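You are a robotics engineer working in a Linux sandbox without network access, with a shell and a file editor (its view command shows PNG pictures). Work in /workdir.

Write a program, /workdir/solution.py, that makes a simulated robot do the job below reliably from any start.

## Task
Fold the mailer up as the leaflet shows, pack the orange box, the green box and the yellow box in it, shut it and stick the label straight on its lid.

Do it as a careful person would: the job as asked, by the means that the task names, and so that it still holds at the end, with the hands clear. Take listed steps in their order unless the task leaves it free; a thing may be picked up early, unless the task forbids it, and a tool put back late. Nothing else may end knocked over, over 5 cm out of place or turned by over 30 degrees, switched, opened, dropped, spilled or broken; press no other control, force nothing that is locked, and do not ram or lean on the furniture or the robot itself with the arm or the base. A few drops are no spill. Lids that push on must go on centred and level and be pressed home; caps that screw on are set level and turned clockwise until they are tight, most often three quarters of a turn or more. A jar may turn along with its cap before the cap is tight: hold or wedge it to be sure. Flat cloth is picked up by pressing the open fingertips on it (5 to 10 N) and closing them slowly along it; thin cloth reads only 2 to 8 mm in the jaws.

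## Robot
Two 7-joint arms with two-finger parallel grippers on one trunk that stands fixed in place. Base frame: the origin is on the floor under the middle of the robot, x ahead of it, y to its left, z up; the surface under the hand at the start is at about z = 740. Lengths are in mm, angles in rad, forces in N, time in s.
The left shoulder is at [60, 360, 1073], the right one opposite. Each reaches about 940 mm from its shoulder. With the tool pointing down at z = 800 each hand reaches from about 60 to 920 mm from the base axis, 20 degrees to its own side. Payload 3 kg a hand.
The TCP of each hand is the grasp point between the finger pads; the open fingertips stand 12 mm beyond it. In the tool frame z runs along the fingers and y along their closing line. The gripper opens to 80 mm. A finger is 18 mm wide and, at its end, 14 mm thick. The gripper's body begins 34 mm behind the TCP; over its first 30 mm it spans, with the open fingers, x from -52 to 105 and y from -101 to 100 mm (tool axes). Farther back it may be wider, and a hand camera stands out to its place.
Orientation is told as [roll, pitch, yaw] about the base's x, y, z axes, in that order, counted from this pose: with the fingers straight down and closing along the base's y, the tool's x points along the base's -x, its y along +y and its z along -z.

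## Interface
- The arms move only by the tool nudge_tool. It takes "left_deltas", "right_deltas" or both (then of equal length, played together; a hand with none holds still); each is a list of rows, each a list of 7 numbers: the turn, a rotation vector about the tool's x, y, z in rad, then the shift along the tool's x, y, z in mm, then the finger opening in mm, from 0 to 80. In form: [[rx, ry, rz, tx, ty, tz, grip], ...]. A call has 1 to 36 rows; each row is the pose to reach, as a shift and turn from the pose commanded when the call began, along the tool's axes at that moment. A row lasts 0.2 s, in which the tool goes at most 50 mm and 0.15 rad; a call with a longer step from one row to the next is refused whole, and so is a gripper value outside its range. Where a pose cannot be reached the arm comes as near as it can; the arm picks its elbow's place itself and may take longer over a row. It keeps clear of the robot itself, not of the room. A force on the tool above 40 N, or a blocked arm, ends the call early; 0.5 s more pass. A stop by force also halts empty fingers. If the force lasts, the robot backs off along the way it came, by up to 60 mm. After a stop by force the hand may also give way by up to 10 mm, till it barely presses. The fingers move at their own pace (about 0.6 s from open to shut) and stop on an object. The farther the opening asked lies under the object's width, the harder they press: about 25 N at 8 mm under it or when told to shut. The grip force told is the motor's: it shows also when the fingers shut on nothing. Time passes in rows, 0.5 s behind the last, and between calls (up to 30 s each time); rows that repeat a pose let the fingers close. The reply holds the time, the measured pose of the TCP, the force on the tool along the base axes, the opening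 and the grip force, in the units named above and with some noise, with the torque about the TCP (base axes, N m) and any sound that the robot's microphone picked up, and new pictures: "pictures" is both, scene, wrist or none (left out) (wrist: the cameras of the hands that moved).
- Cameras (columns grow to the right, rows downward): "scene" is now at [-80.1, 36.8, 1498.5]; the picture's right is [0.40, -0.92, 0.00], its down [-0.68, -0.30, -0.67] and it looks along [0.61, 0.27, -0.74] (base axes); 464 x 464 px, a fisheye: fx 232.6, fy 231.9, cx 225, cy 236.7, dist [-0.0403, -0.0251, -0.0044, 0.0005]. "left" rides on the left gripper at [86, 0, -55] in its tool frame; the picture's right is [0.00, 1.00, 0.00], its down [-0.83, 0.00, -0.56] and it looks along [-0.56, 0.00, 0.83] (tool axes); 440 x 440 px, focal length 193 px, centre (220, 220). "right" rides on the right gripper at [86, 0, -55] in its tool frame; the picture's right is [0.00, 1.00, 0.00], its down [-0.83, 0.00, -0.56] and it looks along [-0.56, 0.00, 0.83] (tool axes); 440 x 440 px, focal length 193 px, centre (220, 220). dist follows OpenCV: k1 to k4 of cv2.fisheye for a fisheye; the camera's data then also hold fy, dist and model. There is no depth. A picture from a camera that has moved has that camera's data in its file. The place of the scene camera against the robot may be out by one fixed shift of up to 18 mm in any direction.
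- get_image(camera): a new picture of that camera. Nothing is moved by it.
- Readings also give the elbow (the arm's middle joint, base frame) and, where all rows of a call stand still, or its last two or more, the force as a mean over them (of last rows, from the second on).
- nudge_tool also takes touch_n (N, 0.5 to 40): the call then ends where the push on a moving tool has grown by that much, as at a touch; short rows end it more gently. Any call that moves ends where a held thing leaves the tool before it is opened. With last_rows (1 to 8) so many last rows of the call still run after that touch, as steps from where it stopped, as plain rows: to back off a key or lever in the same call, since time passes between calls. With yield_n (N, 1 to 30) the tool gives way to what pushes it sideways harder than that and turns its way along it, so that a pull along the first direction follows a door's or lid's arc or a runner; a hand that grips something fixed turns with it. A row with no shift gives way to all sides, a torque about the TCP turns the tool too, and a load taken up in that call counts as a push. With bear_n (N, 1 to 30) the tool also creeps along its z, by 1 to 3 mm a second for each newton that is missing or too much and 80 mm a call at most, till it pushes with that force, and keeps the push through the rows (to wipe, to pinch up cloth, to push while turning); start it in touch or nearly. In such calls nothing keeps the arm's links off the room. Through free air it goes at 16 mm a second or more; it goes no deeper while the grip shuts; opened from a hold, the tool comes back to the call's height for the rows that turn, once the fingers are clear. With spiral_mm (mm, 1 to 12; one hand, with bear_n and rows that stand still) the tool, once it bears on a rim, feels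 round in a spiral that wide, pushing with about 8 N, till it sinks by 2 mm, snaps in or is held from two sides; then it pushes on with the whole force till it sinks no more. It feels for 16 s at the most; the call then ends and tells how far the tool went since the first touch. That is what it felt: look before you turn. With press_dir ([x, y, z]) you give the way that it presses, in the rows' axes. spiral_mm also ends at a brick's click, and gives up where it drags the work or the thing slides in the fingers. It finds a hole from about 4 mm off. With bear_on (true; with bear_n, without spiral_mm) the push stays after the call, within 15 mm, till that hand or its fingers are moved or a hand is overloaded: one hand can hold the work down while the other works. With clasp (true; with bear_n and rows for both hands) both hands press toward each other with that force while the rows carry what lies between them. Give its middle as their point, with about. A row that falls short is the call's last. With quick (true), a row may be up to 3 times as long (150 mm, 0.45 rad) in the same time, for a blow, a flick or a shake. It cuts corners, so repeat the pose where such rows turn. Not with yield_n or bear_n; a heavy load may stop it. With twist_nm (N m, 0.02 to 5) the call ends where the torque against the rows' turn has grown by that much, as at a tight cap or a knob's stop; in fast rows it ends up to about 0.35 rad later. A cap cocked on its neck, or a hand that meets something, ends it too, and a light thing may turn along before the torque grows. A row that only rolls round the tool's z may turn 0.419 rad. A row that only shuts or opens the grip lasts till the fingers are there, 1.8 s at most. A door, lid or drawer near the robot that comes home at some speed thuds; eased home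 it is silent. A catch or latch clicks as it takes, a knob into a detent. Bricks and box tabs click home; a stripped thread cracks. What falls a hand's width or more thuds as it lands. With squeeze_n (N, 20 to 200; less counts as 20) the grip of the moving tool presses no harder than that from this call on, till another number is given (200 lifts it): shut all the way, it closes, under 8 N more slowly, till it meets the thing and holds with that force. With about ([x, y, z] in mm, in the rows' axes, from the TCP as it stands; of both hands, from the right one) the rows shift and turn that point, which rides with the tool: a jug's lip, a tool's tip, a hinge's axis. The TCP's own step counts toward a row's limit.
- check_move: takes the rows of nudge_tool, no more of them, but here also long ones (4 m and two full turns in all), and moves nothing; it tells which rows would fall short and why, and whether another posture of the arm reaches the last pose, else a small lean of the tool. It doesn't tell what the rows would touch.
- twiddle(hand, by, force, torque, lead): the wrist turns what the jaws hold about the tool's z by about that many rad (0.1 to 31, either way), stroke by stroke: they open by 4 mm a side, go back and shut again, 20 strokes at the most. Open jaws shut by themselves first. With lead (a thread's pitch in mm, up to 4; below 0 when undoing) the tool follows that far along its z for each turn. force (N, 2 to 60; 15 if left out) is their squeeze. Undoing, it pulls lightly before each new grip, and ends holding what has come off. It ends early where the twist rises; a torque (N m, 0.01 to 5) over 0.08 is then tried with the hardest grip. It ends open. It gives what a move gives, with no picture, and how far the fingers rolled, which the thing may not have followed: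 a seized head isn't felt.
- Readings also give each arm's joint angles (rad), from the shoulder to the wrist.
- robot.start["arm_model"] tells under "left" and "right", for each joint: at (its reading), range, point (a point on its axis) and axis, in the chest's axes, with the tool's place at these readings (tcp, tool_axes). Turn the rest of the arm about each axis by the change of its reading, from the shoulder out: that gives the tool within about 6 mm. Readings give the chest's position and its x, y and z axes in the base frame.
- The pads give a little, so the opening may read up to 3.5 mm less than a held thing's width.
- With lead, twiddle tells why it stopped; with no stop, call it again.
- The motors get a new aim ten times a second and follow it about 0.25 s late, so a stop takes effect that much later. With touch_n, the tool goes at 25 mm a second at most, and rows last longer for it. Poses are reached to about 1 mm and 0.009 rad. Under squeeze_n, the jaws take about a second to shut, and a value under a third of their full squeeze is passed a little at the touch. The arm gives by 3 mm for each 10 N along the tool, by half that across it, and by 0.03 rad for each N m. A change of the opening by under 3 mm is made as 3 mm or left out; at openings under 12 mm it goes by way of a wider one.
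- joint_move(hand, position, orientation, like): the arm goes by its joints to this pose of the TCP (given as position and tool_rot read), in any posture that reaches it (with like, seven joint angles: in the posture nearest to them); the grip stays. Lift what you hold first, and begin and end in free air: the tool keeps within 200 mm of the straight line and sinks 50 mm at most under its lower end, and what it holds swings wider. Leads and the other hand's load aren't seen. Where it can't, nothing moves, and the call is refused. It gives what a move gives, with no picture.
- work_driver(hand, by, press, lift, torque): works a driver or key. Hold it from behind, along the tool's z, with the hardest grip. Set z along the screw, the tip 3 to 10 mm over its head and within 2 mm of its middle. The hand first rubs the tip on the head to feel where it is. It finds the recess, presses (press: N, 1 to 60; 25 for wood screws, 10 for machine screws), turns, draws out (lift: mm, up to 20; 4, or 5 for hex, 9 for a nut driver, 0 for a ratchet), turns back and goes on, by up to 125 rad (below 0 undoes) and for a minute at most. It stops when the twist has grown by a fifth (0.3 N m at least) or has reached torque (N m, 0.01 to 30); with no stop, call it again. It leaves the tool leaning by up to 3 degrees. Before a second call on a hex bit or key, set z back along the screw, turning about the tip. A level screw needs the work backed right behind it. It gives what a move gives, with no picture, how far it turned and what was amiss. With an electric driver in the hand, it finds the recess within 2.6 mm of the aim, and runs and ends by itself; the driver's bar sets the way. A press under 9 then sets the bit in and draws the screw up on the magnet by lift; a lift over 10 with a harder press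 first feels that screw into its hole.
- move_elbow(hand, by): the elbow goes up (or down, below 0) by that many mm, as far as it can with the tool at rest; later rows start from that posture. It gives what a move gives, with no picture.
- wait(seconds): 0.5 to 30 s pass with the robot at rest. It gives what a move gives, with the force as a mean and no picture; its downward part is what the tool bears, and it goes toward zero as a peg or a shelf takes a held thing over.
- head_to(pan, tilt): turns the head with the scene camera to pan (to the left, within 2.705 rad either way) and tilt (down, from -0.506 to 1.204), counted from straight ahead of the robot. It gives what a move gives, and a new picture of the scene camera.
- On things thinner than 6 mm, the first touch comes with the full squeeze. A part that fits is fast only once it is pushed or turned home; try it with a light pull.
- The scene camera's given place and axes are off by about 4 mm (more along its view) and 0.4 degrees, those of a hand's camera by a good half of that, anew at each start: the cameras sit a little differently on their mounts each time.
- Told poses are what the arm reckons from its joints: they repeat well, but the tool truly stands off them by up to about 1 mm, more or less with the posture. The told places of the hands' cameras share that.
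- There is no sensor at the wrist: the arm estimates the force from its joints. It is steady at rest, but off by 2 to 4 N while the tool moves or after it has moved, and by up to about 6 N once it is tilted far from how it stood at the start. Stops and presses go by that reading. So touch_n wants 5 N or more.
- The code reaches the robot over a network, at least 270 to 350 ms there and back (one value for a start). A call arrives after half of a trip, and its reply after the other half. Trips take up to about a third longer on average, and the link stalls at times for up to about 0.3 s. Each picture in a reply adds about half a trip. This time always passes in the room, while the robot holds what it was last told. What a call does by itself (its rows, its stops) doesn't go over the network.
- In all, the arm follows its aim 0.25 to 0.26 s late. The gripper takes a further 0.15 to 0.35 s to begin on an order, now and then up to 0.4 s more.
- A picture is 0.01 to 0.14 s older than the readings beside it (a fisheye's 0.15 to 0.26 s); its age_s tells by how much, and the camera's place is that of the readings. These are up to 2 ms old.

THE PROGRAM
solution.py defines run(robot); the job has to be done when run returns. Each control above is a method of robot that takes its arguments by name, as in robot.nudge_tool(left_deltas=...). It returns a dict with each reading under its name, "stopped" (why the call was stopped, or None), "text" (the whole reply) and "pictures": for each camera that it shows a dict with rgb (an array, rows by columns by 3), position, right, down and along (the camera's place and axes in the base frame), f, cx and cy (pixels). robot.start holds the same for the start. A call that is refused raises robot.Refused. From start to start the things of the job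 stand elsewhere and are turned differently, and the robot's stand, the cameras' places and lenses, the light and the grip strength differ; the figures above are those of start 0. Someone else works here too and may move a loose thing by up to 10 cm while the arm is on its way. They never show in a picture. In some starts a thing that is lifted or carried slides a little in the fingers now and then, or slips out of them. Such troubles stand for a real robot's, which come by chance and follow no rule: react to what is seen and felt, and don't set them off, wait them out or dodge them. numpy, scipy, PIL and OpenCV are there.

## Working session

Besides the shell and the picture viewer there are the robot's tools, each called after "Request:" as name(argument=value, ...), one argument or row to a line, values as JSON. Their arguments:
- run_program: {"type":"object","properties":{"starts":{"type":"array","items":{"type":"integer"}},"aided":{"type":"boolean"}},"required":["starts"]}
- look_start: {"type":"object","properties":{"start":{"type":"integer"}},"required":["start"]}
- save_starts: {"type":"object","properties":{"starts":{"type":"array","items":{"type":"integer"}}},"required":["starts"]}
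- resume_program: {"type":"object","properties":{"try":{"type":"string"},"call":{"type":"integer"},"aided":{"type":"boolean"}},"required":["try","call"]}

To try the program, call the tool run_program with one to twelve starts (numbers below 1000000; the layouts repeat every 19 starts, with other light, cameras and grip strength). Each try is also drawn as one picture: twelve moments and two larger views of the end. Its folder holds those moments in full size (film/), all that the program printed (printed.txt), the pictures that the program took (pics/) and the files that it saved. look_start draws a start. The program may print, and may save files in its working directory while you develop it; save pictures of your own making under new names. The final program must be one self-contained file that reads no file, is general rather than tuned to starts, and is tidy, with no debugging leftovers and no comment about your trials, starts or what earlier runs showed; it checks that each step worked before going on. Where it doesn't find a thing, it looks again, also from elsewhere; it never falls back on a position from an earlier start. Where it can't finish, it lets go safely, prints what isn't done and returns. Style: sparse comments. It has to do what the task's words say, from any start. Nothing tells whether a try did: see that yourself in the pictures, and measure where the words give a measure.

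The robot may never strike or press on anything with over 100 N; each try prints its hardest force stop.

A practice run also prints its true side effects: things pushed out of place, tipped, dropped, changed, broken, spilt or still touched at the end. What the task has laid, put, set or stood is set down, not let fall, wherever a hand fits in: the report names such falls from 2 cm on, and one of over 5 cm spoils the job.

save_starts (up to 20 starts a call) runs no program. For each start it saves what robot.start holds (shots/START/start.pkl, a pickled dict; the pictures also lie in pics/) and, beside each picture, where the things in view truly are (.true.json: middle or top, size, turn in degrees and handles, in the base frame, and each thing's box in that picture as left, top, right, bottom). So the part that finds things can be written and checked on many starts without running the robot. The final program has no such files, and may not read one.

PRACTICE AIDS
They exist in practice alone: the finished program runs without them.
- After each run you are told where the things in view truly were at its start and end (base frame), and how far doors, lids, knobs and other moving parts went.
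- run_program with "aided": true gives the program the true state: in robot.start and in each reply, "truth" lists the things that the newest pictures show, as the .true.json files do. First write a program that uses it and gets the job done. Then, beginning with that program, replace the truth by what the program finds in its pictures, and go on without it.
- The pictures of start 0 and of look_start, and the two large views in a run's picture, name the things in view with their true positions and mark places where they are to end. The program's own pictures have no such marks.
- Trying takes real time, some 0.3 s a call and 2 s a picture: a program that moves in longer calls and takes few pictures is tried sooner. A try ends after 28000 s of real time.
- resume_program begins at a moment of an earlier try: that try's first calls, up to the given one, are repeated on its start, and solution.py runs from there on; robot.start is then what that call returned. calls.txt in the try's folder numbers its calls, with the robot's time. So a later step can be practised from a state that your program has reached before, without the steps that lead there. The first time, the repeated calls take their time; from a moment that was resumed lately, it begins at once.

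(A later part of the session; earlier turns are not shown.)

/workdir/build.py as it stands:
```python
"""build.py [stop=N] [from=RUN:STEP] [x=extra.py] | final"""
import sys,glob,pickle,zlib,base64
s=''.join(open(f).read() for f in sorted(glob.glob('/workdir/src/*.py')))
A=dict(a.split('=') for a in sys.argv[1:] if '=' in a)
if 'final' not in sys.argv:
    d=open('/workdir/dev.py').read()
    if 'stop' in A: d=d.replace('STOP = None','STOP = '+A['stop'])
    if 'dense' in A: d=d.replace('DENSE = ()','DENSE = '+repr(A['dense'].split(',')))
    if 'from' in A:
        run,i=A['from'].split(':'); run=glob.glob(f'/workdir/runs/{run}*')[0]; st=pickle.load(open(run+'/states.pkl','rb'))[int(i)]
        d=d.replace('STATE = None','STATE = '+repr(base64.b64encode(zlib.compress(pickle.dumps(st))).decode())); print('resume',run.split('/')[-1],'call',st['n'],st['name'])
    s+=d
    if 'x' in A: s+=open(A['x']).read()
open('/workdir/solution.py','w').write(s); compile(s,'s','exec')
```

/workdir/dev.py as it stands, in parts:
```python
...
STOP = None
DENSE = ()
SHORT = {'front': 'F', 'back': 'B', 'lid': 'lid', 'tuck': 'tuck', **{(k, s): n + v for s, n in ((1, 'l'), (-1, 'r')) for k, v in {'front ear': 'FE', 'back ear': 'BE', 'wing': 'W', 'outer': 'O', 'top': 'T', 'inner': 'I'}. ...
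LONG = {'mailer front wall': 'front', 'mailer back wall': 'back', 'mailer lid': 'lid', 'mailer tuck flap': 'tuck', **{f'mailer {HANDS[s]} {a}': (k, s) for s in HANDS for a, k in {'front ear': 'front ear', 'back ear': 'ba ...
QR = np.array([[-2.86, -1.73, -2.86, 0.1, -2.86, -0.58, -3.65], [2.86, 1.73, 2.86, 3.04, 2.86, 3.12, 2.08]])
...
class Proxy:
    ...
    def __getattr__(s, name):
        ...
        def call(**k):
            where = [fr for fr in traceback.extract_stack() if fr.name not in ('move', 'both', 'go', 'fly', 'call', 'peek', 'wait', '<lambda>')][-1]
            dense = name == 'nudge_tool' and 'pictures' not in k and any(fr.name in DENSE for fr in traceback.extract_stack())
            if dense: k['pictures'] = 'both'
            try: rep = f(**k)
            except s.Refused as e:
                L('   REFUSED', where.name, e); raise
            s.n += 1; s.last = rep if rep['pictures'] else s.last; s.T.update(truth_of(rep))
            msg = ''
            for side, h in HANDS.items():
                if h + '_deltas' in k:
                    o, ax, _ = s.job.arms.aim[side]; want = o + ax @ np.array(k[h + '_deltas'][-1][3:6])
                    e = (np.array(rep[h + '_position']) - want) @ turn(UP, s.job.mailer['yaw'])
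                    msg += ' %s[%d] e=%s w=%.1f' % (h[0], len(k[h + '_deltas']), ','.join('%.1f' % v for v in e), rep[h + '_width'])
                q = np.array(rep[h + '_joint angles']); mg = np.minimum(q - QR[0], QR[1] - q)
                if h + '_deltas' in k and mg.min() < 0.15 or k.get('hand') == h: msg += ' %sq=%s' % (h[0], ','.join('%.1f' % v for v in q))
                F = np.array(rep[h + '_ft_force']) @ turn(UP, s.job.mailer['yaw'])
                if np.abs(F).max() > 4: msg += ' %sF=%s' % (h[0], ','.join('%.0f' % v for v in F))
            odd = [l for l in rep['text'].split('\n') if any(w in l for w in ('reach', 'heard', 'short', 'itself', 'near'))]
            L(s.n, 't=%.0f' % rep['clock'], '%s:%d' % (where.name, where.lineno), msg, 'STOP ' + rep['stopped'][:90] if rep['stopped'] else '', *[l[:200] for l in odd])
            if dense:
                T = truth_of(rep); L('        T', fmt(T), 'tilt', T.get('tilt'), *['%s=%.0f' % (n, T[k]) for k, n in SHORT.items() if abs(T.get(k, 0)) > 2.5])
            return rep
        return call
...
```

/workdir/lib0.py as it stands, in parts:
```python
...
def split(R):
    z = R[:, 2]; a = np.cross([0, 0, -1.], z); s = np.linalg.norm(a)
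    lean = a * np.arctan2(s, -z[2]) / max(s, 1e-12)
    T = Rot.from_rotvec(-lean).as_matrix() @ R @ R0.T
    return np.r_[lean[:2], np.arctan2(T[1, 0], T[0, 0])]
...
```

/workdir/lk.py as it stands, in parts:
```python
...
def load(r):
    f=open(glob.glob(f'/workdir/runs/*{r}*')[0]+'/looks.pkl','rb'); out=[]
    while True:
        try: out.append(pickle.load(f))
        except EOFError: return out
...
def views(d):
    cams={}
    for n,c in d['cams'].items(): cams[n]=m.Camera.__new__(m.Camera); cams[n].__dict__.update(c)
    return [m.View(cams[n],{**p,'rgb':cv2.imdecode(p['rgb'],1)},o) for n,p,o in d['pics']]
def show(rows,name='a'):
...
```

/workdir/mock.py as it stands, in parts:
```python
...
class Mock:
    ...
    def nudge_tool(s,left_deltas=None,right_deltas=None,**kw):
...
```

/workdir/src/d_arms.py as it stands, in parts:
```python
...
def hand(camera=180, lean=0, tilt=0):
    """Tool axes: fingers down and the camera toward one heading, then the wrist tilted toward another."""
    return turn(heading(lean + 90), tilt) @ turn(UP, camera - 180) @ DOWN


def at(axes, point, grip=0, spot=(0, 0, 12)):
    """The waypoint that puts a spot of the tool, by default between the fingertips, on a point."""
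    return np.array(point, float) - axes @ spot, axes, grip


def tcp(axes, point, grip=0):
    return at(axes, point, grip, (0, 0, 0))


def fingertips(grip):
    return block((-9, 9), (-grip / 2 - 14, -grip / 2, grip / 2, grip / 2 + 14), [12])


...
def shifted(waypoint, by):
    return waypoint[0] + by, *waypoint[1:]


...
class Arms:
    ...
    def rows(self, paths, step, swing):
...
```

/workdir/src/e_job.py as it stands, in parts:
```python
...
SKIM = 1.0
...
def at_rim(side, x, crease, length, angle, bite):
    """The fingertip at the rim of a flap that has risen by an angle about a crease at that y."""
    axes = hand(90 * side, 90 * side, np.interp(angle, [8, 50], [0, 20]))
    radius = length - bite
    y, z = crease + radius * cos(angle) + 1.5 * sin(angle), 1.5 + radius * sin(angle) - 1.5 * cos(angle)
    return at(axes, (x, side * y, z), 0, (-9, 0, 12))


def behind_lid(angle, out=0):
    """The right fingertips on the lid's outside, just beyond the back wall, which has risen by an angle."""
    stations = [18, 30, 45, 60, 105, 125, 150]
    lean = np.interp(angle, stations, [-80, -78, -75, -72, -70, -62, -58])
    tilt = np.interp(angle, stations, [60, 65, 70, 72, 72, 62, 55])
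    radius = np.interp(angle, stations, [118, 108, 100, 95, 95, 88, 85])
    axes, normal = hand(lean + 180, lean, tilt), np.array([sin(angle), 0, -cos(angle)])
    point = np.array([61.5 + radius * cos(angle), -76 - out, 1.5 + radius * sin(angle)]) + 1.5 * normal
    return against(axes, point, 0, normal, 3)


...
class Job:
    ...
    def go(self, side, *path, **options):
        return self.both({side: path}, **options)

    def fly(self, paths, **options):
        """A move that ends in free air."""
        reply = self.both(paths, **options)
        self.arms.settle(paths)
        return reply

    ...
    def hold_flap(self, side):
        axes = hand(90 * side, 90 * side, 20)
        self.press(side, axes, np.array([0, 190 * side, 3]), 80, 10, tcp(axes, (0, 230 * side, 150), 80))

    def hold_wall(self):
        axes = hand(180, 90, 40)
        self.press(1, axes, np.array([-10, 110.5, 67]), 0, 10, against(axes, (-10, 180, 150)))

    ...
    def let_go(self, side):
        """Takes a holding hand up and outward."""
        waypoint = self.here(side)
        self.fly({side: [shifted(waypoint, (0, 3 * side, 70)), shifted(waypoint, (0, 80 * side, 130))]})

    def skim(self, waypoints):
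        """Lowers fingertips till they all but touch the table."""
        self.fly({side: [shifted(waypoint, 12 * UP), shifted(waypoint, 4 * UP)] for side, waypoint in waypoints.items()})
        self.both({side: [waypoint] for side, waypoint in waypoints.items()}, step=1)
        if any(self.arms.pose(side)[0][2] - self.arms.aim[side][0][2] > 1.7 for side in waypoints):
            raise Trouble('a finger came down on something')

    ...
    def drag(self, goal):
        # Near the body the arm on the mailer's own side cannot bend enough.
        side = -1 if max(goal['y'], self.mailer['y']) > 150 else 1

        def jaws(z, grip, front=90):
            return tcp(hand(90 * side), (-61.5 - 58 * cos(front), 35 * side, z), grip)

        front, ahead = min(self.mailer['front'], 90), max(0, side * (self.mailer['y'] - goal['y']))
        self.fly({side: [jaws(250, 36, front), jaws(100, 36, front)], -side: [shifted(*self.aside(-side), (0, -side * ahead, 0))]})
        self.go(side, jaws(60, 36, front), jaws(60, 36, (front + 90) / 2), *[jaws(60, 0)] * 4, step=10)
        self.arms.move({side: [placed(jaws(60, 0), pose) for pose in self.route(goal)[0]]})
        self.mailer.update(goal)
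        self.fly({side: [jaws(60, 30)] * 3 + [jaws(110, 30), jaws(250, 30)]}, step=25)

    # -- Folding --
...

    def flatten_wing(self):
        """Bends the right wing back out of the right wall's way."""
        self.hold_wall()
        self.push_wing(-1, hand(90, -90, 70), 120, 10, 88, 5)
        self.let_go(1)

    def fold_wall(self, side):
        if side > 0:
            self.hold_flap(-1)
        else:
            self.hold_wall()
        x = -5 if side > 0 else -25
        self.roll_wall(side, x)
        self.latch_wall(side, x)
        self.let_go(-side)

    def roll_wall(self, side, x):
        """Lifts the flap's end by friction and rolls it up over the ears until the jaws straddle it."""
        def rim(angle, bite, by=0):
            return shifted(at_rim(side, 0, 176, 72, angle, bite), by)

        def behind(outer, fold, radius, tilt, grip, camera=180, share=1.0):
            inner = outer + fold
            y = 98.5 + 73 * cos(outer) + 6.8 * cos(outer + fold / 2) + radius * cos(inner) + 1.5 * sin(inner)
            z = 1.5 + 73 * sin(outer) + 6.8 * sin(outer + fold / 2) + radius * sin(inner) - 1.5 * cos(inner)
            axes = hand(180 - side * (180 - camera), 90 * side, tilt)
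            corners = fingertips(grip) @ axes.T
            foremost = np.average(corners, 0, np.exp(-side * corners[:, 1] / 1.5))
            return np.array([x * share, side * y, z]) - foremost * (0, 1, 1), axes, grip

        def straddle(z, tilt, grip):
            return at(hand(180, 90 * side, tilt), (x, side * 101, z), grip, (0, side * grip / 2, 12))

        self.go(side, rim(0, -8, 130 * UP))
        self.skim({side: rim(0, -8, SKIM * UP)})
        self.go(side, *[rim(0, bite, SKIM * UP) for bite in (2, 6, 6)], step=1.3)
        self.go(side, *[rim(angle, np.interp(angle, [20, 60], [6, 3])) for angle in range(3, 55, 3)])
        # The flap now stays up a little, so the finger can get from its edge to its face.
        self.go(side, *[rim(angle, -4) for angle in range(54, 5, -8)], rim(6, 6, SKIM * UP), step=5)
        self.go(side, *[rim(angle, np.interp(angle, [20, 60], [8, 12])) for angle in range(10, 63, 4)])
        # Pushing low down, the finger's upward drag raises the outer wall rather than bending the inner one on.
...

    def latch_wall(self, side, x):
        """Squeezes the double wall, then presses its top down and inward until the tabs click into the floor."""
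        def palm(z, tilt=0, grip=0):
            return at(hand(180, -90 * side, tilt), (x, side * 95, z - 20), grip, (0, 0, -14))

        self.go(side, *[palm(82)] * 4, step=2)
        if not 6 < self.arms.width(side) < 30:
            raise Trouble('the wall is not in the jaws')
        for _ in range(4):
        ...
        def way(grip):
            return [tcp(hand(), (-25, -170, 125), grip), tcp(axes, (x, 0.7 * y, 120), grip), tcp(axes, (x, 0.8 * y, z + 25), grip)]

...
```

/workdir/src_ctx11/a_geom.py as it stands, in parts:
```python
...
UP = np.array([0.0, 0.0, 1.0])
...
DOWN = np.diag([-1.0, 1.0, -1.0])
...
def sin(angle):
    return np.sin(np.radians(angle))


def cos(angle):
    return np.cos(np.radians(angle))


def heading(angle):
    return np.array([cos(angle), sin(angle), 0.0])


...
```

```bash
cd /workdir && python3 - <<'E'
from lk import *
D=load('072_start3'); rows=[]
ds=[d for d in D if d['kind']=='mailer']
for n in (159,164):
    d=[x for x in ds if x['n']==n][0]; rows.append([v.picture['rgb'] for v in views(d)])
show(rows)
E
sed -n 158,168p runs/072_start3/calls.txt | cut -c1-250
```

```text
158 564.7 s nudge_tool
159 571.2 s nudge_tool
160 576.3 s nudge_tool
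161 580.0 s nudge_tool
162 582.0 s nudge_tool
163 586.1 s nudge_tool
164 589.1 s nudge_tool
165 593.3 s nudge_tool
166 603.8 s nudge_tool
167 614.1 s nudge_tool
168 620.7 s nudge_tool
```

View /workdir/v/a.png

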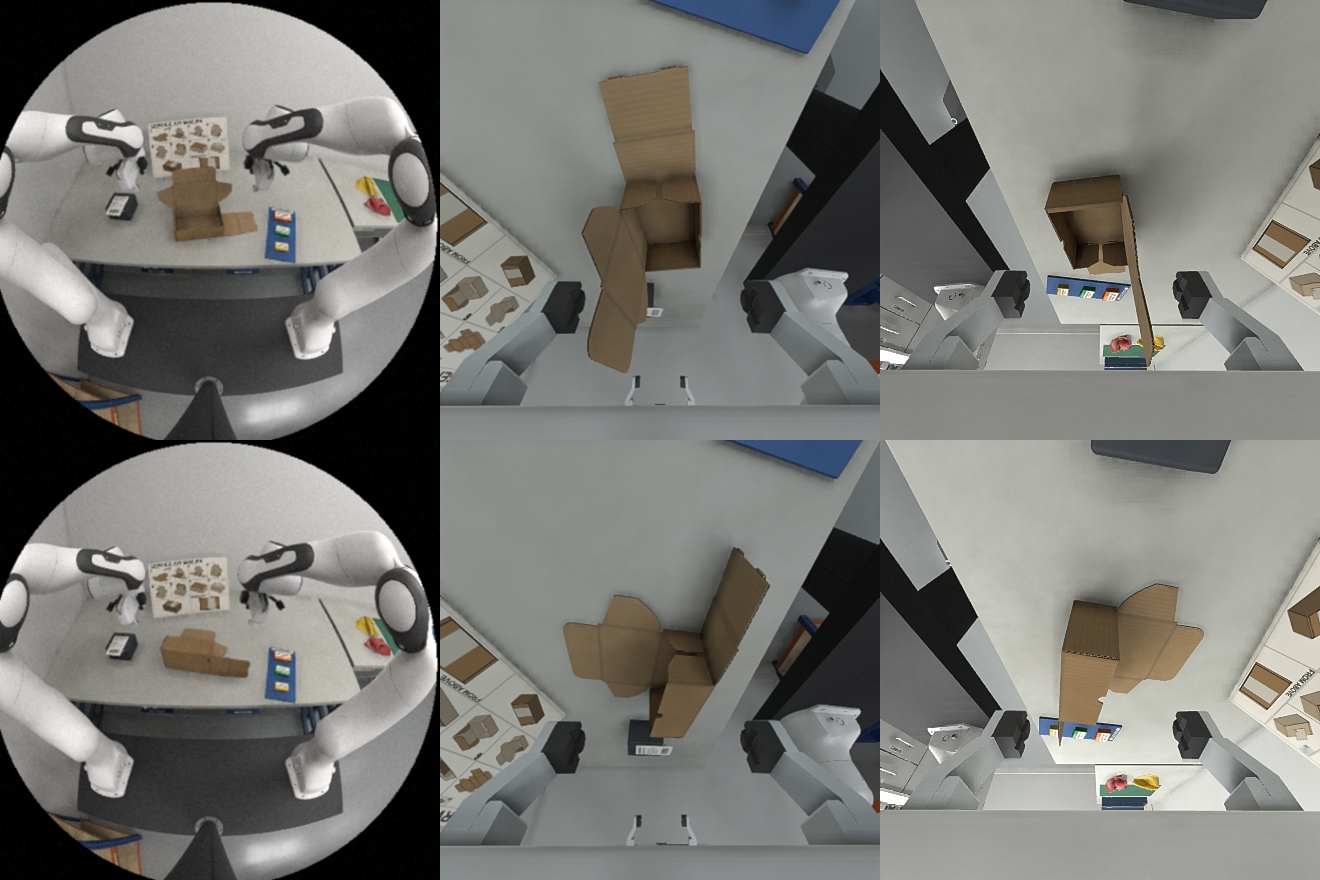

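```bash
cd /workdir && cat > solution.py <<'E'
def run(robot):
    rows=[[0,0,0,0,0,0,30]]*3+[[0,0,0,0,0,-25*i,30] for i in (1,2)]+[[0,0,0,0,0,-50-140/6*i,30] for i in range(1,7)]
    r=robot.nudge_tool(left_deltas=rows)
    print(r['text'][:600])
E
```

```text
(no output)
```

Request:
resume_program(
  try="072_start3",
  call=162,
)

```text
start 3: the program ran to its end; ended at 586 s after 1 calls; force stops 0; side effects: none; picture: runs/073_start3/film.png
truly, at the start (base frame, mm): mailer middle [415.0, 44.0, 741.0], turned -103.0 degrees; orange box middle [535.0, -328.0, 756.0], turned 80.0 degrees; mailer inside top [419.0, 43.0, 743.0], turned -103.0 degrees; green box middle [453.0, -309.0, 756.0], turned 73.0 degrees; yellow box middle [371.0, -290.0, 756.0], turned 79.0 degrees; label middle [548.0, 419.0, 815.0], turned -97.0 degrees; service kit board middle [452.0, -309.0, 744.0], turned 77.0 degrees; mailer right lid wing middle [579.0, -111.0, 741.0], turned to 0.0 degrees (shut 90.0, open 0.0); mailer right inner wall middle [367.0, -165.0, 741.0], turned to 0.0 degrees (shut 90.0, open 0.0); mailer left back ear middle [537.0, 142.0, 741.0], turned to 0.0 degrees (shut 90.0, open 0.0); mailer right back ear middle [482.0, -97.0, 741.0], turned to 0.0 degrees (shut 90.0, open 0.0); mailer left lid wing middle [631.0, 112.0, 741.0], turned to 0.0 degrees (shut 90.0, open 0.0); mailer right wall top middle [376.0, -127.0, 741.0], turned to 0.0 degrees (shut 90.0, open 0.0); mailer left outer wall middle [446.0, 175.0, 741.0], turned to 0.0 degrees (shut 90.0, open 0.0); mailer left wall top middle [455.0, 214.0, 741.0], turned to 0.0 degrees (shut 90.0, open 0.0); mailer back wall middle [511.0, 22.0, 741.0], turned to -0.0 degrees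 (shut 90.0, open 0.0)
truly, at the end (base frame, mm): mailer middle [442.0, 89.0, 806.0], turned -97.0 degrees; orange box middle [535.0, -330.0, 756.0], turned 80.0 degrees; mailer inside top [445.0, 88.0, 803.0], turned -97.0 degrees; green box middle [453.0, -312.0, 756.0], turned 73.0 degrees; yellow box middle [371.0, -293.0, 756.0], turned 79.0 degrees; label middle [548.0, 419.0, 815.0], turned -97.0 degrees; mailer front wall middle [447.0, 88.0, 878.0], turned to 88.8 degrees (shut 90.0, open 0.0); mailer left front ear middle [470.0, 181.0, 853.0], turned to 89.6 degrees (shut 90.0, open 0.0); mailer right front ear middle [447.0, -8.0, 852.0], turned to 89.0 degrees (shut 90.0, open 0.0); mailer left wall top middle [518.0, 175.0, 839.0], turned to 78.8 degrees (shut 90.0, open 0.0); mailer left inner wall middle [486.0, 175.0, 823.0], turned to 100.5 degrees (shut 90.0, open 0.0); mailer left outer wall middle [486.0, 183.0, 822.0], turned to 89.7 degrees (shut 90.0, open 0.0); mailer left back ear middle [500.0, 178.0, 791.0], turned to 89.6 degrees (shut 90.0, open 0.0); mailer right back ear middle [478.0, -13.0, 790.0], turned to 86.9 degrees (shut 90.0, open 0.0); mailer back wall middle [502.0, 82.0, 765.0], turned to 87.9 degrees (shut 90.0, open 0.0); mailer right outer wall middle [426.0, -45.0, 805.0], turned to 0.3 degrees (shut 90.0, open 0.0)
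truly, parts that move: mailer right lid wing turns from 90 (shut) to 0 (open) degrees: 0 at the start, -18.2 to 67.4 on the way, -4.2 at the end; mailer right inner wall turns from 90 (shut) to 0 (open) degrees: 0 at the start, 0 to 1.3 on the way, 0.8 at the end; mailer left back ear turns from 90 (shut) to 0 (open) degrees: 0 at the start, -17.1 to 149.2 on the way, 89.6 at the end; mailer right back ear turns from 90 (shut) to 0 (open) degrees: 0 at the start, -17.1 to 148.4 on the way, 86.9 at the end; mailer left lid wing turns from 90 (shut) to 0 (open) degrees: 0 at the start, 0 to 5 on the way, 1.1 at the end; mailer right wall top turns from 90 (shut) to 0 (open) degrees: 0 at the start, -1 to 1 on the way, 0.3 at the end; mailer left outer wall turns from 90 (shut) to 0 (open) degrees: 0 at the start, -0.6 to 90.4 on the way, 89.7 at the end; mailer left wall top turns from 90 (shut) to 0 (open) degrees: 0 at the start, -0.9 to 80.6 on the way, 78.8 at the end
clock: 586.1
left_position: [443.7, 95.6, 989.3]
left_tool_rot: [0.002, 0.004, -1.573]
left_ft_force: [0.2, -0.3, 0.1]
left_wrist_torque: [0.08, -0.28, 0.04]
left_width: 27.9
left_grip_force: 0.0
left_joint angles: [0.634, -0.131, -0.03, 2.45, -0.01, 0.824, -0.96]
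left_elbow: [93.9, 338.0, 1397.0]
right_position: [556.9, -316.8, 1019.6]
right_tool_rot: [0.0, -0.207, 1.717]
right_ft_force: [-1.3, 0.2, -1.3]
right_wrist_torque: [0.12, -0.06, -0.12]
right_width: 79.9
right_grip_force: 0.0
right_joint angles: [0.094, -0.07, -0.066, 2.292, 0.248, 0.96, -1.836]
right_elbow: [120.0, -359.9, 1394.0]
l
```

```bash
cd /workdir && ls runs/073_start3/film runs/073_start3
```

```text
runs/073_start3:
calls.txt
film
film.png
printed.txt
solution.py

runs/073_start3/film:
00_0s.png
01_28s.png
02_57s.png
03_88s.png
04_113s.png
05_152s.png
06_196s.png
07_252s.png
08_327s.png
09_408s.png
10_481s.png
11_586s.png
```

View /workdir/runs/073_start3/film.png

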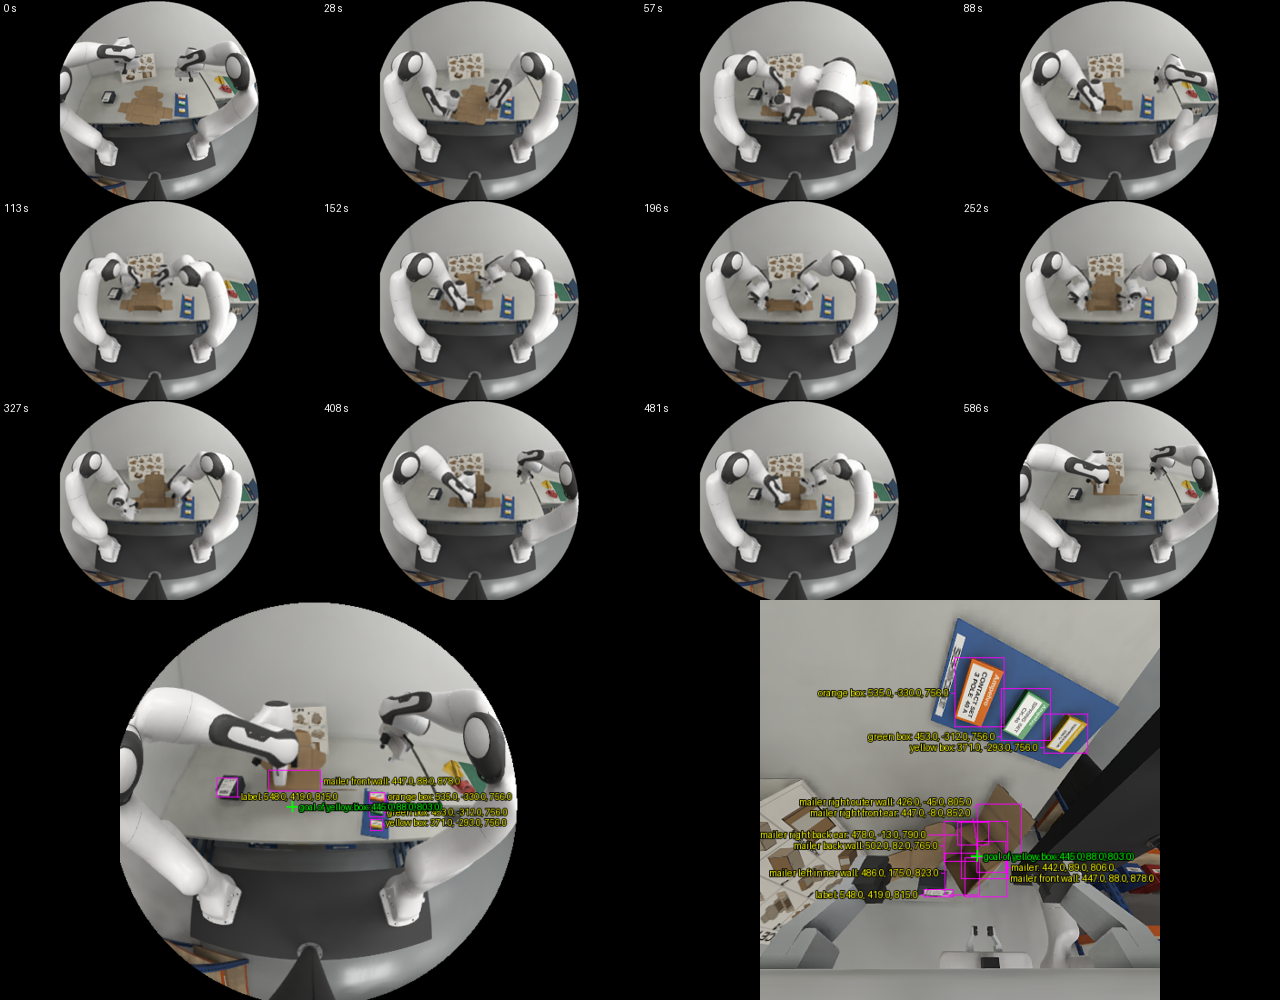

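```bash
cd /workdir && cat > solution.py <<'E'
def run(robot):
    def p(r): print(r['clock'],r['left_position'],r['left_width'],r['left_grip_force'],r['left_ft_force'],r['stopped'],[(t['centre'],t['tilt']) for t in r.get('truth',[]) if t['name']=='mailer'])
    p(robot.start)
    p(robot.nudge_tool(left_deltas=[[0,0,0,0,0,0,30]]*1,pictures='both'))
    p(robot.nudge_tool(left_deltas=[[0,0,0,0,0,0,30]]*2,pictures='both'))
    for i in range(3): p(robot.nudge_tool(left_deltas=[[0,0,0,0,0,-15,30]],pictures='both'))
E
```

```text
(no output)
```

Request:
resume_program(
  try="072_start3",
  call=162,
  aided=true,
)

```text
start 3: the program ran to its end; ended at 590 s after 5 calls; force stops 0; side effects: none; picture: runs/074_start3/film.png
truly, at the start (base frame, mm): mailer middle [415.0, 44.0, 741.0], turned -103.0 degrees; orange box middle [535.0, -328.0, 756.0], turned 80.0 degrees; mailer inside top [419.0, 43.0, 743.0], turned -103.0 degrees; green box middle [453.0, -309.0, 756.0], turned 73.0 degrees; yellow box middle [371.0, -290.0, 756.0], turned 79.0 degrees; label middle [548.0, 419.0, 815.0], turned -97.0 degrees; service kit board middle [452.0, -309.0, 744.0], turned 77.0 degrees; mailer right lid wing middle [579.0, -111.0, 741.0], turned to 0.0 degrees (shut 90.0, open 0.0); mailer right inner wall middle [367.0, -165.0, 741.0], turned to 0.0 degrees (shut 90.0, open 0.0); mailer left back ear middle [537.0, 142.0, 741.0], turned to 0.0 degrees (shut 90.0, open 0.0); mailer right back ear middle [482.0, -97.0, 741.0], turned to 0.0 degrees (shut 90.0, open 0.0); mailer left lid wing middle [631.0, 112.0, 741.0], turned to 0.0 degrees (shut 90.0, open 0.0); mailer right wall top middle [376.0, -127.0, 741.0], turned to 0.0 degrees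 (shut 90.0, open 0.0); mailer left outer wall middle [446.0, 175.0, 741.0], turned to 0.0 degrees (shut 90.0, open 0.0); mailer left wall top middle [455.0, 214.0, 741.0], turned to 0.0 degrees (shut 90.0, open 0.0); mailer back wall middle [511.0, 22.0, 741.0], turned to -0.0 degrees (shut 90.0, open 0.0)
truly, at the end (base frame, mm): mailer middle [510.0, 62.0, 741.0], turned -90.0 degrees; orange box middle [535.0, -330.0, 756.0], turned 80.0 degrees; mailer inside top [514.0, 63.0, 743.0], turned -90.0 degrees; green box middle [453.0, -312.0, 756.0], turned 73.0 degrees; yellow box middle [371.0, -293.0, 756.0], turned 79.0 degrees; label middle [548.0, 419.0, 815.0], turned -97.0 degrees; mailer front wall middle [449.0, 62.0, 778.0], turned to 91.0 degrees (shut 90.0, open 0.0); mailer left wall top middle [510.0, 158.0, 815.0], turned to 79.0 degrees (shut 90.0, open 0.0); mailer left inner wall middle [510.0, 154.0, 780.0], turned to 100.3 degrees (shut 90.0, open 0.0); mailer left outer wall middle [510.0, 161.0, 778.0], turned to 89.7 degrees (shut 90.0, open 0.0); mailer lid middle [574.0, 63.0, 874.0], turned to 0.3 degrees (shut 90.0, open 0.0); mailer back wall middle [572.0, 63.0, 778.0], turned to 88.8 degrees (shut 90.0, open 0.0); mailer right front ear middle [477.0, -33.0, 776.0], turned to 89.4 degrees (shut 90.0, open 0.0); mailer right back ear middle [545.0, -34.0, 777.0], turned to 87.1 degrees (shut 90.0, open 0.0); mailer tuck flap middle [576.0, 63.0, 967.0], turned to -0.8 degrees (shut 90.0, open 0.0); mailer right lid wing middle [576.0, -52.0, 875.0], turned to -4.0 degrees (shut 90.0, open 0.0)
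truly, parts that move: mailer right lid wing turns from 90 (shut) to 0 (open) degrees: 0 at the start, -4 to 0 on the way, -4 at the end; mailer right inner wall turns from 90 (shut) to 0 (open) degrees: 0 at the start, 0 to 0 on the way, 0 at the end; mailer left back ear turns from 90 (shut) to 0 (open) degrees: 0 at the start, 0 to 0 on the way, 0 at the end; mailer right back ear turns from 90 (shut) to 0 (open) degrees: 0 at the start, 0 to 87.1 on the way, 87.1 at the end; mailer left lid wing turns from 90 (shut) to 0 (open) degrees: 0 at the start, 0 to 1.1 on the way, 1.1 at the end; mailer right wall top turns from 90 (shut) to 0 (open) degrees: 0 at the start, 0 to 0 on the way, 0 at the end; mailer left outer wall turns from 90 (shut) to 0 (open) degrees: 0 at the start, 0 to 89.7 on the way, 89.7 at the end; mailer left wall top turns from 90 (shut) to 0 (open) degrees: 0 at the start, 0 to 79.1 on the way, 79 at the end
582.0 [444.2, 96.1, 799.4] 2.3 44.0 [0.1, 0.8, -1.8] None [([505.0, 62.0, 742.0], 0)]
583.5 [444.1, 96.0, 799.4] 30.4 0.0 [0.1, -0.3, -1.4] None [([519.0, 62.0, 742.0], 0)]
585.1 [444.2, 96.1, 799.4] 30.4 0.0 [0.8, -0.2, -1.4] None [([519.0, 62.0, 741.0], 0)]
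586.7 [444.1, 96.3, 814.4] 30.4 0.1 [-1.3, -1.0, -1.6] None [([510.0, 62.0, 741.0], 0)]
588.1 [444.7, 96.2, 829.6] 30.4 0.0 [0.3, 0.3, -1.1] None [([510.0, 62.0, 741.0], 0)]
589.5 [444.3, 96.4, 844.0] 30.4 0.0 [-1.0, 0.6, -3.1] None [([510.0, 62.0, 741.0], 0)]
```

```bash
cd /workdir && ls runs/074_start3/pics | tr '\n' ' '; python3 - <<'E'
import cv2,glob,numpy as np
f=sorted(glob.glob('runs/074_start3/pics/*left.png')); ims=[cv2.imread(x) for x in f[-5:]]
ims=[cv2.resize(i[200:400,120:320],(400,400),interpolation=cv2.INTER_CUBIC) for i in (ims[0],ims[2],ims[3])]
cv2.imwrite('v/a.png',np.hstack(ims))
E
```

```text
205_left.json 205_left.png 205_scene.json 205_scene.png 206_left.json 206_left.png 206_scene.json 206_scene.png 207_left.json 207_left.png 207_scene.json 207_scene.png 208_left.json 208_left.png 208_scene.json 208_scene.png 209_left.json 209_left.png 209_scene.json 209_scene.png 
```

View /workdir/v/a.png

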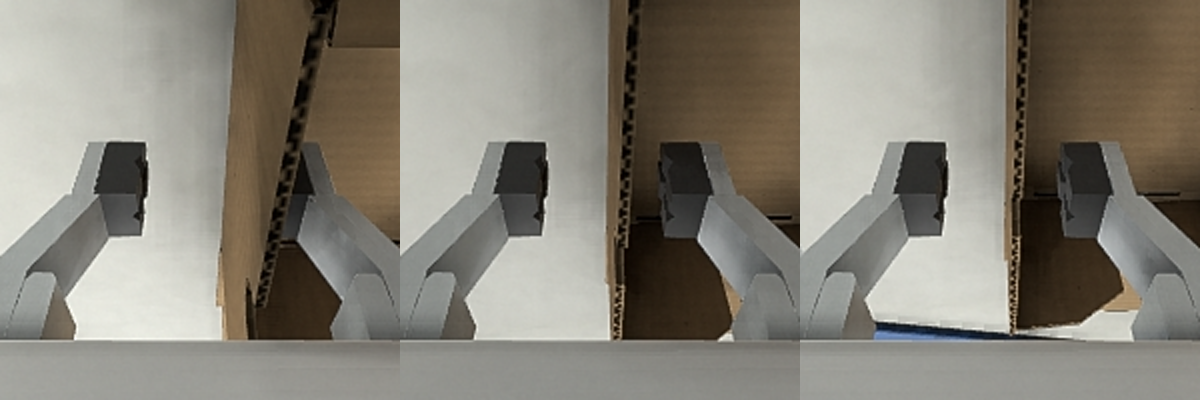

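```bash
cd /workdir && cat > solution.py <<'E'
def run(robot):
    def p(r): print(r['clock'],r['left_position'],r['left_width'],r['left_grip_force'],r['left_ft_force'],r['stopped'],[(t['centre'],t['tilt']) for t in r.get('truth',[]) if t['name']=='mailer'])
    p(robot.nudge_tool(left_deltas=[[0,0,0,0,0,0,16]]*3,pictures='both'))
    p(robot.nudge_tool(left_deltas=[[0,0,0,0,0,4,16],[0,0,0,0,0,8,16]],pictures='both'))
    p(robot.nudge_tool(left_deltas=[[0,0,0,0,0,0,30]],pictures='both'))
    p(robot.nudge_tool(left_deltas=[[0,0,0,0,0,-25,30],[0,0,0,0,0,-50,30]],pictures='both'))
E
```

```text
(no output)
```

Request:
resume_program(
  try="072_start3",
  call=162,
  aided=true,
)

```text
start 3: the program ran to its end; ended at 589 s after 4 calls; force stops 0; side effects: none; picture: runs/075_start3/film.png
truly, at the start (base frame, mm): mailer middle [415.0, 44.0, 741.0], turned -103.0 degrees; orange box middle [535.0, -328.0, 756.0], turned 80.0 degrees; mailer inside top [419.0, 43.0, 743.0], turned -103.0 degrees; green box middle [453.0, -309.0, 756.0], turned 73.0 degrees; yellow box middle [371.0, -290.0, 756.0], turned 79.0 degrees; label middle [548.0, 419.0, 815.0], turned -97.0 degrees; service kit board middle [452.0, -309.0, 744.0], turned 77.0 degrees; mailer right lid wing middle [579.0, -111.0, 741.0], turned to 0.0 degrees (shut 90.0, open 0.0); mailer right inner wall middle [367.0, -165.0, 741.0], turned to 0.0 degrees (shut 90.0, open 0.0); mailer left back ear middle [537.0, 142.0, 741.0], turned to 0.0 degrees (shut 90.0, open 0.0); mailer right back ear middle [482.0, -97.0, 741.0], turned to 0.0 degrees (shut 90.0, open 0.0); mailer left lid wing middle [631.0, 112.0, 741.0], turned to 0.0 degrees (shut 90.0, open 0.0); mailer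 right wall top middle [376.0, -127.0, 741.0], turned to 0.0 degrees (shut 90.0, open 0.0); mailer left outer wall middle [446.0, 175.0, 741.0], turned to 0.0 degrees (shut 90.0, open 0.0); mailer left wall top middle [455.0, 214.0, 741.0], turned to 0.0 degrees (shut 90.0, open 0.0); mailer back wall middle [511.0, 22.0, 741.0], turned to -0.0 degrees (shut 90.0, open 0.0)
truly, at the end (base frame, mm): mailer middle [512.0, 62.0, 741.0], turned -90.0 degrees; orange box middle [535.0, -330.0, 756.0], turned 80.0 degrees; mailer inside top [516.0, 62.0, 743.0], turned -90.0 degrees; green box middle [453.0, -312.0, 756.0], turned 73.0 degrees; yellow box middle [371.0, -293.0, 756.0], turned 79.0 degrees; label middle [548.0, 419.0, 815.0], turned -97.0 degrees; mailer front wall middle [451.0, 62.0, 778.0], turned to 91.0 degrees (shut 90.0, open 0.0); mailer left wall top middle [512.0, 157.0, 815.0], turned to 78.9 degrees (shut 90.0, open 0.0); mailer left inner wall middle [512.0, 153.0, 780.0], turned to 100.4 degrees (shut 90.0, open 0.0); mailer left outer wall middle [512.0, 161.0, 778.0], turned to 89.7 degrees (shut 90.0, open 0.0); mailer lid middle [578.0, 62.0, 874.0], turned to -0.9 degrees (shut 90.0, open 0.0); mailer back wall middle [574.0, 62.0, 778.0], turned to 88.3 degrees (shut 90.0, open 0.0); mailer right front ear middle [478.0, -33.0, 776.0], turned to 89.4 degrees (shut 90.0, open 0.0); mailer left lid wing middle [578.0, 176.0, 874.0], turned to 1.1 degrees (shut 90.0, open 0.0); mailer right back ear middle [546.0, -34.0, 777.0], turned to 87.1 degrees (shut 90.0, open 0.0); mailer tuck flap middle [582.0, 62.0, 967.0], turned to -0.8 degrees (shut 90.0, open 0.0)
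truly, parts that move: mailer right lid wing turns from 90 (shut) to 0 (open) degrees: 0 at the start, 0 to 0 on the way, 0 at the end; mailer right inner wall turns from 90 (shut) to 0 (open) degrees: 0 at the start, 0 to 0 on the way, 0 at the end; mailer left back ear turns from 90 (shut) to 0 (open) degrees: 0 at the start, 0 to 0 on the way, 0 at the end; mailer right back ear turns from 90 (shut) to 0 (open) degrees: 0 at the start, 0 to 87.1 on the way, 87.1 at the end; mailer left lid wing turns from 90 (shut) to 0 (open) degrees: 0 at the start, 0 to 1.1 on the way, 1.1 at the end; mailer right wall top turns from 90 (shut) to 0 (open) degrees: 0 at the start, 0 to 0 on the way, 0 at the end; mailer left outer wall turns from 90 (shut) to 0 (open) degrees: 0 at the start, 0 to 89.7 on the way, 89.7 at the end; mailer left wall top turns from 90 (shut) to 0 (open) degrees: 0 at the start, 0 to 79.1 on the way, 78.9 at the end
583.7 [444.1, 96.0, 799.4] 16.4 0.0 [0.1, -0.5, -1.4] None [([512.0, 62.0, 742.0], 0)]
585.3 [444.6, 96.2, 791.3] 16.4 0.0 [-0.3, 0.9, -0.8] None [([512.0, 62.0, 741.0], 0)]
587.1 [444.6, 96.2, 791.6] 30.4 0.1 [-0.3, 0.9, -0.8] None [([512.0, 62.0, 741.0], 0)]
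588.7 [444.0, 96.4, 841.8] 30.4 0.1 [0.3, -1.8, 0.1] None [([512.0, 62.0, 741.0], 0)]
```

```bash
cd /workdir
python3 - <<'E'
p='src/e_job.py'; s=open(p).read()
def rep(a,b,n=1):
    global s
    assert s.count(a)==n,(s.count(a),a); s=s.replace(a,b)
rep('''        self.fly({side: [jaws(60, 30)] * 3 + [jaws(110, 30), jaws(250, 30)]}, step=25)
''','''        # The card can cling to a pad; a stroke downward wipes it off.
        self.go(side, *[jaws(60, 14)] * 3)
        self.go(side, jaws(52, 14), jaws(52, 30), jaws(52, 30), jaws(75, 30), step=4)
        self.fly({side: [jaws(110, 30), jaws(250, 30)]}, step=25)
''')
a=s.index('    def flatten_wing('); b=s.index('    def latch_wall(')
s=s[:a]+'''    def flatten_wing(self):
        """Pinches the right wing and bends it back out of the right wall's way."""
        def jaws(angle, grip=0, radius=45, z=146):
            return tcp(hand(90 - angle, -90 - angle, 75), (65, -87.5, z) + radius * heading(-90 - angle), grip)

        start = min(self.mailer['wing', -1], 20)
        self.hold_wall()
        self.fly({-1: [jaws(start, 56, 150, 190), jaws(start, 56, 100)]})
        self.go(-1, jaws(start, 56), *[jaws(start)] * 3, step=15)
        self.go(-1, *map(jaws, [*np.linspace(start, -24, 9), -24, -24, -24, -17, -10, -4]))
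        self.fly({-1: [jaws(-4, 30)] * 3 + [jaws(-4, 30, 140)]}, step=20)
        self.let_go(1)

    def fold_wall(self, side):
        if side > 0:
            self.hold_flap(-1)
        else:
            self.hold_wall()
        x = -5 if side > 0 else -25
        outer, fold = self.mailer['outer', side], self.mailer['top', side] + self.mailer['inner', side]
        if outer + fold < 38:
            self.lift_flap(side)
            outer, fold = 0, 44
        if outer < 10:
            self.crease_wall(side, x, outer + fold)
            outer, fold = 14, 45
        self.roll_wall(side, x, outer, fold)
        self.latch_wall(side, x)
        self.let_go(-side)

    def lift_flap(self, side):
        """Lifts the end of a side flap by friction, then again from beneath, and bends its inner wall up."""
        def rim(angle, bite, by=0):
            return shifted(at_rim(side, 0, 176, 72, angle, bite), by)

        self.go(side, rim(0, -8, 130 * UP))
        self.skim({side: rim(0, -8, SKIM * UP)})
        self.go(side, *[rim(0, bite, SKIM * UP) for bite in (2, 6, 6)], step=1.3)
        self.go(side, *[rim(angle, np.interp(angle, [20, 60], [6, 3])) for angle in range(3, 55, 3)])
        self.go(side, *[rim(angle, -4) for angle in range(54, 5, -8)], rim(6, 4, SKIM * UP), step=5)
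        self.go(side, *[rim(angle, np.interp(angle, [10, 60], [6, 14])) for angle in range(10, 87, 4)])
        self.fly({side: [*[rim(angle, 8) for angle in range(78, 37, -10)], rim(38, -10), rim(38, -10, 90 * UP)]})

    def crease_wall(self, side, x, slope):
        """Pinches the inner wall and raises the outer wall with it, which breaks the crease at the floor."""
        def jaws(outer, fold, grip=0, radius=48, tilt=None):
            axes = hand(180, 90 * side, 90 - outer - fold if tilt is None else tilt)
            return at(axes, on_wall(side, x, outer, fold, radius), grip, (0, side * max(grip / 2, 1.5), 12))

        entry = jaws(0, min(slope, 75) - 12, 50, 70, 0)
        self.fly({side: [shifted(entry, 110 * UP), shifted(entry, 30 * UP)]})
        self.go(side, entry, jaws(0, 65, 50, 54, 8), jaws(0, 75, 50), *[jaws(0, 75, grip) for grip in (35, 20, 8, 0, 0)], step=6)
        self.go(side, *[jaws(outer, 75 + outer / 7) for outer in range(0, 39, 3)], jaws(28, 68), jaws(16, 55), step=5)
        self.fly({side: [jaws(16, 55, 14)] * 3 + [jaws(16, 55, 14, 100)]}, step=8)

    def roll_wall(self, side, x, outer, fold):
        """Rolls the flap up over the ears until the jaws straddle it."""
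        def behind(outer, fold, radius, tilt, grip):
            axes = hand(180, 90 * side, tilt)
            corners = fingertips(grip) @ axes.T
            foremost = np.average(corners, 0, np.exp(-side * corners[:, 1] / 1.5))
            return on_wall(side, x, outer, fold, radius) - foremost * (0, 1, 1), axes, grip

        def straddle(z, tilt, grip):
            return at(hand(180, 90 * side, tilt), (x, side * 101, z), grip, (0, side * grip / 2, 12))

        entry = behind(14, 33, 66, 15, 0)
        self.fly({side: [shifted(entry, 90 * UP), entry]})
        self.go(side, behind(16, 50, 60, 20, 0), behind(22, 70, 50, 24, 0), behind(32, 82, 45, 28, 0), step=6)
        self.go(side, behind(40, 82, 45, 35, 70), behind(50, 82, 45, 42, 70), behind(60, 84, 45, 44, 70), step=6)
        self.go(side, behind(72, 86, 45, 38, 70), behind(72, 86, 45, 38, 42), behind(80, 88, 45, 30, 42),
                behind(88, 90, 45, 22, 42), step=6)
        self.go(side, straddle(50, 10, 42), straddle(35, 0, 42), step=4)
        self.go(side, *[straddle(35, 0, grip) for grip in (36, 30, 24)], step=3)

'''+s[b:]
rep('''            self.crease_wall(side, x, outer + fold)
            outer, fold = 14, 45
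        self.roll_wall(side, x, outer, fold)
''','''            self.crease_wall(side, x, outer + fold)
        self.roll_wall(side, x)
''')
rep('def roll_wall(self, side, x, outer, fold):','def roll_wall(self, side, x):')
rep('''def behind_lid(''','''def on_wall(side, x, outer, fold, radius):
    """A point on the outside of an inner wall, for an angle of the outer wall and of the fold between them."""
    inner = outer + fold
    y = 98.5 + 73 * cos(outer) + 6.8 * cos(outer + fold / 4) + radius * cos(inner) + 1.5 * sin(inner)
    z = 1.5 + 73 * sin(outer) + 6.8 * sin(outer + fold / 4) + radius * sin(inner) - 1.5 * cos(inner)
    return np.array([x, side * y, z])


def behind_lid(''')
open(p,'w').write(s)
s=open('dev.py').read()
rep('''*['%s=%.0f' % (n, T[k]) for k, n in SHORT.items() if abs(T.get(k, 0)) > 2.5])
            return rep''','''*['%s=%.1f' % (n, T[k]) for k, n in SHORT.items() if abs(T.get(k, 0)) > 2.5 and (not KEYS or n in KEYS)])
            return rep''')
rep('DENSE = ()\n','DENSE = ()\nKEYS = ()\n')
open('dev.py','w').write(s)
s=open('build.py').read()
rep("    if 'from' in A:","    if 'keys' in A: d=d.replace('KEYS = ()','KEYS = '+repr(A['keys'].split(',')))\n    if 'from' in A:")
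open('build.py','w').write(s)
E
TO="fold and lock the right wall" timeout 550 python3 mock2.py 1 2>&1 | tail -20
```

```text
30 raise the back wall rblock/table:6.1
31 raise the back wall lbody/rfing-:22.2
45 fold in the right ears lfing+/lI:-7.0 lfing-/lI:-7.0
46 fold in the right ears lfing+/lI:-10.0 lfing-/lI:-10.0 lfing+/lT:-4.6 lfing-/lT:-4.6
65 fold in the left ears lfing-/F:-12.0
66 fold in the left ears lfing-/F:-7.2
67 fold in the left ears lfing-/F:-7.2
71 fold in the left ears rfing+/rI:-7.0 rfing-/rI:-7.0
72 fold in the left ears rfing+/rI:-10.0 rfing-/rI:-10.0 rfing+/rT:-4.6 rfing-/rT:-4.6
    fold in the left ears (445, 30)
87 stand the walls upright rfing+/rI:-7.0 rfing-/rI:-7.0
88 stand the walls upright rfing+/rI:-10.0 rfing-/rI:-10.0 rfing+/rT:-4.6 rfing-/rT:-4.6
89 stand the walls upright IK left err0 margin0.09 j4
97 fold and lock the left wall rfing+/rI:-7.0 rfing-/rI:-7.0
98 fold and lock the left wall rfing+/rI:-10.0 rfing-/rI:-10.0 rfing+/rT:-4.6 rfing-/rT:-4.6
131 flatten the right wing lfing-/lT:-4.6 lfing-/lO:-4.3
132 flatten the right wing lfing-/lT:-6.9 lfing-/lO:-6.6
140 fold and lock the right wall lfing-/lT:-4.6 lfing-/lO:-4.3
141 fold and lock the right wall lfing-/lT:-6.9 lfing-/lO:-6.6
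time 375 calls 168
```

```bash
cd /workdir && python3 build.py from=072_start1:8 stop=11 dense=lift_flap,crease_wall,roll_wall,latch_wall,flatten_wing keys=lO,lT,lI,rO,rT,rI,B,rW
```

```text
resume 072_start1 call 108 fold and lock the left wall
```

Request:
resume_program(
  try="072_start1",
  call=108,
  aided=true,
)

```text
start 1: the program ran to its end; ended at 773 s after 107 calls; force stops 0; side effects: none; picture: runs/076_start1/film.png
truly, at the start (base frame, mm): mailer middle [483.0, 99.0, 741.0], turned -61.0 degrees; orange box middle [537.0, -299.0, 756.0], turned -84.0 degrees; mailer inside top [486.0, 101.0, 743.0], turned -61.0 degrees; green box middle [621.0, -295.0, 756.0], turned -91.0 degrees; yellow box middle [705.0, -290.0, 756.0], turned -85.0 degrees; label middle [591.0, 443.0, 815.0], turned -96.0 degrees; mailer back wall middle [568.0, 147.0, 741.0], turned to -0.0 degrees (shut 90.0, open 0.0); mailer left back ear middle [507.0, 254.0, 741.0], turned to 0.0 degrees (shut 90.0, open 0.0); mailer lid middle [652.0, 195.0, 741.0], turned to -0.0 degrees (shut 90.0, open 0.0); mailer left lid wing middle [597.0, 294.0, 741.0], turned to 0.0 degrees (shut 90.0, open 0.0); service kit board middle [622.0, -295.0, 744.0], turned -87.0 degrees; mailer left outer wall middle [417.0, 217.0, 741.0], turned to 0.0 degrees (shut 90.0, open 0.0); mailer right back ear middle [627.0, 40.0, 741.0], turned to 0.0 degrees (shut 90.0, open 0.0); mailer right lid wing middle [708.0, 95.0, 741.0], turned to 0.0 degrees (shut 90.0, open 0.0); mailer left wall top middle [397.0, 252.0, 741.0], turned to 0.0 degrees (shut 90.0, open 0.0); mailer tuck flap middle [733.0, 240.0, 741.0], turned to -0.0 degrees (shut 90.0, open 0.0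)
truly, at the end (base frame, mm): mailer middle [451.0, 22.0, 741.0], turned -91.0 degrees; orange box middle [537.0, -299.0, 756.0], turned -84.0 degrees; mailer inside top [455.0, 22.0, 743.0], turned -91.0 degrees; green box middle [621.0, -295.0, 756.0], turned -91.0 degrees; yellow box middle [705.0, -290.0, 756.0], turned -85.0 degrees; label middle [591.0, 443.0, 815.0], turned -96.0 degrees; mailer left lid wing middle [530.0, 135.0, 874.0], turned to 0.9 degrees (shut 90.0, open 0.0); mailer tuck flap middle [538.0, 20.0, 966.0], turned to -0.6 degrees (shut 90.0, open 0.0); mailer left inner wall middle [456.0, 231.0, 760.0], turned to 30.8 degrees (shut 90.0, open 0.0); mailer right lid wing middle [511.0, -89.0, 875.0], turned to 33.0 degrees (shut 90.0, open 0.0); mailer lid middle [528.0, 20.0, 874.0], turned to 1.0 degrees (shut 90.0, open 0.0); mailer left back ear middle [492.0, 119.0, 780.0], turned to 83.4 degrees (shut 90.0, open 0.0); mailer left front ear middle [419.0, 117.0, 777.0], turned to 90.4 degrees (shut 90.0, open 0.0); mailer left wall top middle [455.0, 197.0, 742.0], turned to -0.1 degrees (shut 90.0, open 0.0); mailer left outer wall middle [454.0, 157.0, 742.0], turned to 0.0 degrees (shut 90.0, open 0.0); mailer back wall middle [517.0, 21.0, 778.0], turned to 83.1 degrees (shut 90.0, open 0.0)
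truly, parts that move: mailer back wall turns from 90 (shut) to 0 (open) degrees: -0 at the start, -0 to 142.5 on the way, 83.1 at the end; mailer left back ear turns from 90 (shut) to 0 (open) degrees: 0 at the start, -13.5 to 141.7 on the way, 83.4 at the end; mailer lid turns from 90 (shut) to 0 (open) degrees: -0 at the start, -0.4 to 6 on the way, 1 at the end; mailer left lid wing turns from 90 (shut) to 0 (open) degrees: 0 at the start, 0 to 5.6 on the way, 0.9 at the end; mailer left outer wall turns from 90 (shut) to 0 (open) degrees: 0 at the start, -0.3 to 14.8 on the way, 0 at the end; mailer right back ear turns from 90 (shut) to 0 (open) degrees: 0 at the start, -13.5 to 150.1 on the way, 88.4 at the end; mailer right lid wing turns from 90 (shut) to 0 (open) degrees: 0 at the start, 0 to 69.4 on the way, 33 at the end; mailer left wall top turns from 90 (shut) to 0 (open) degrees: 0 at the start, -1 to 10 on the way, -0.1 at the end
Stopped in 8 fold and lock the left wall: the wall is not in the jaws
```

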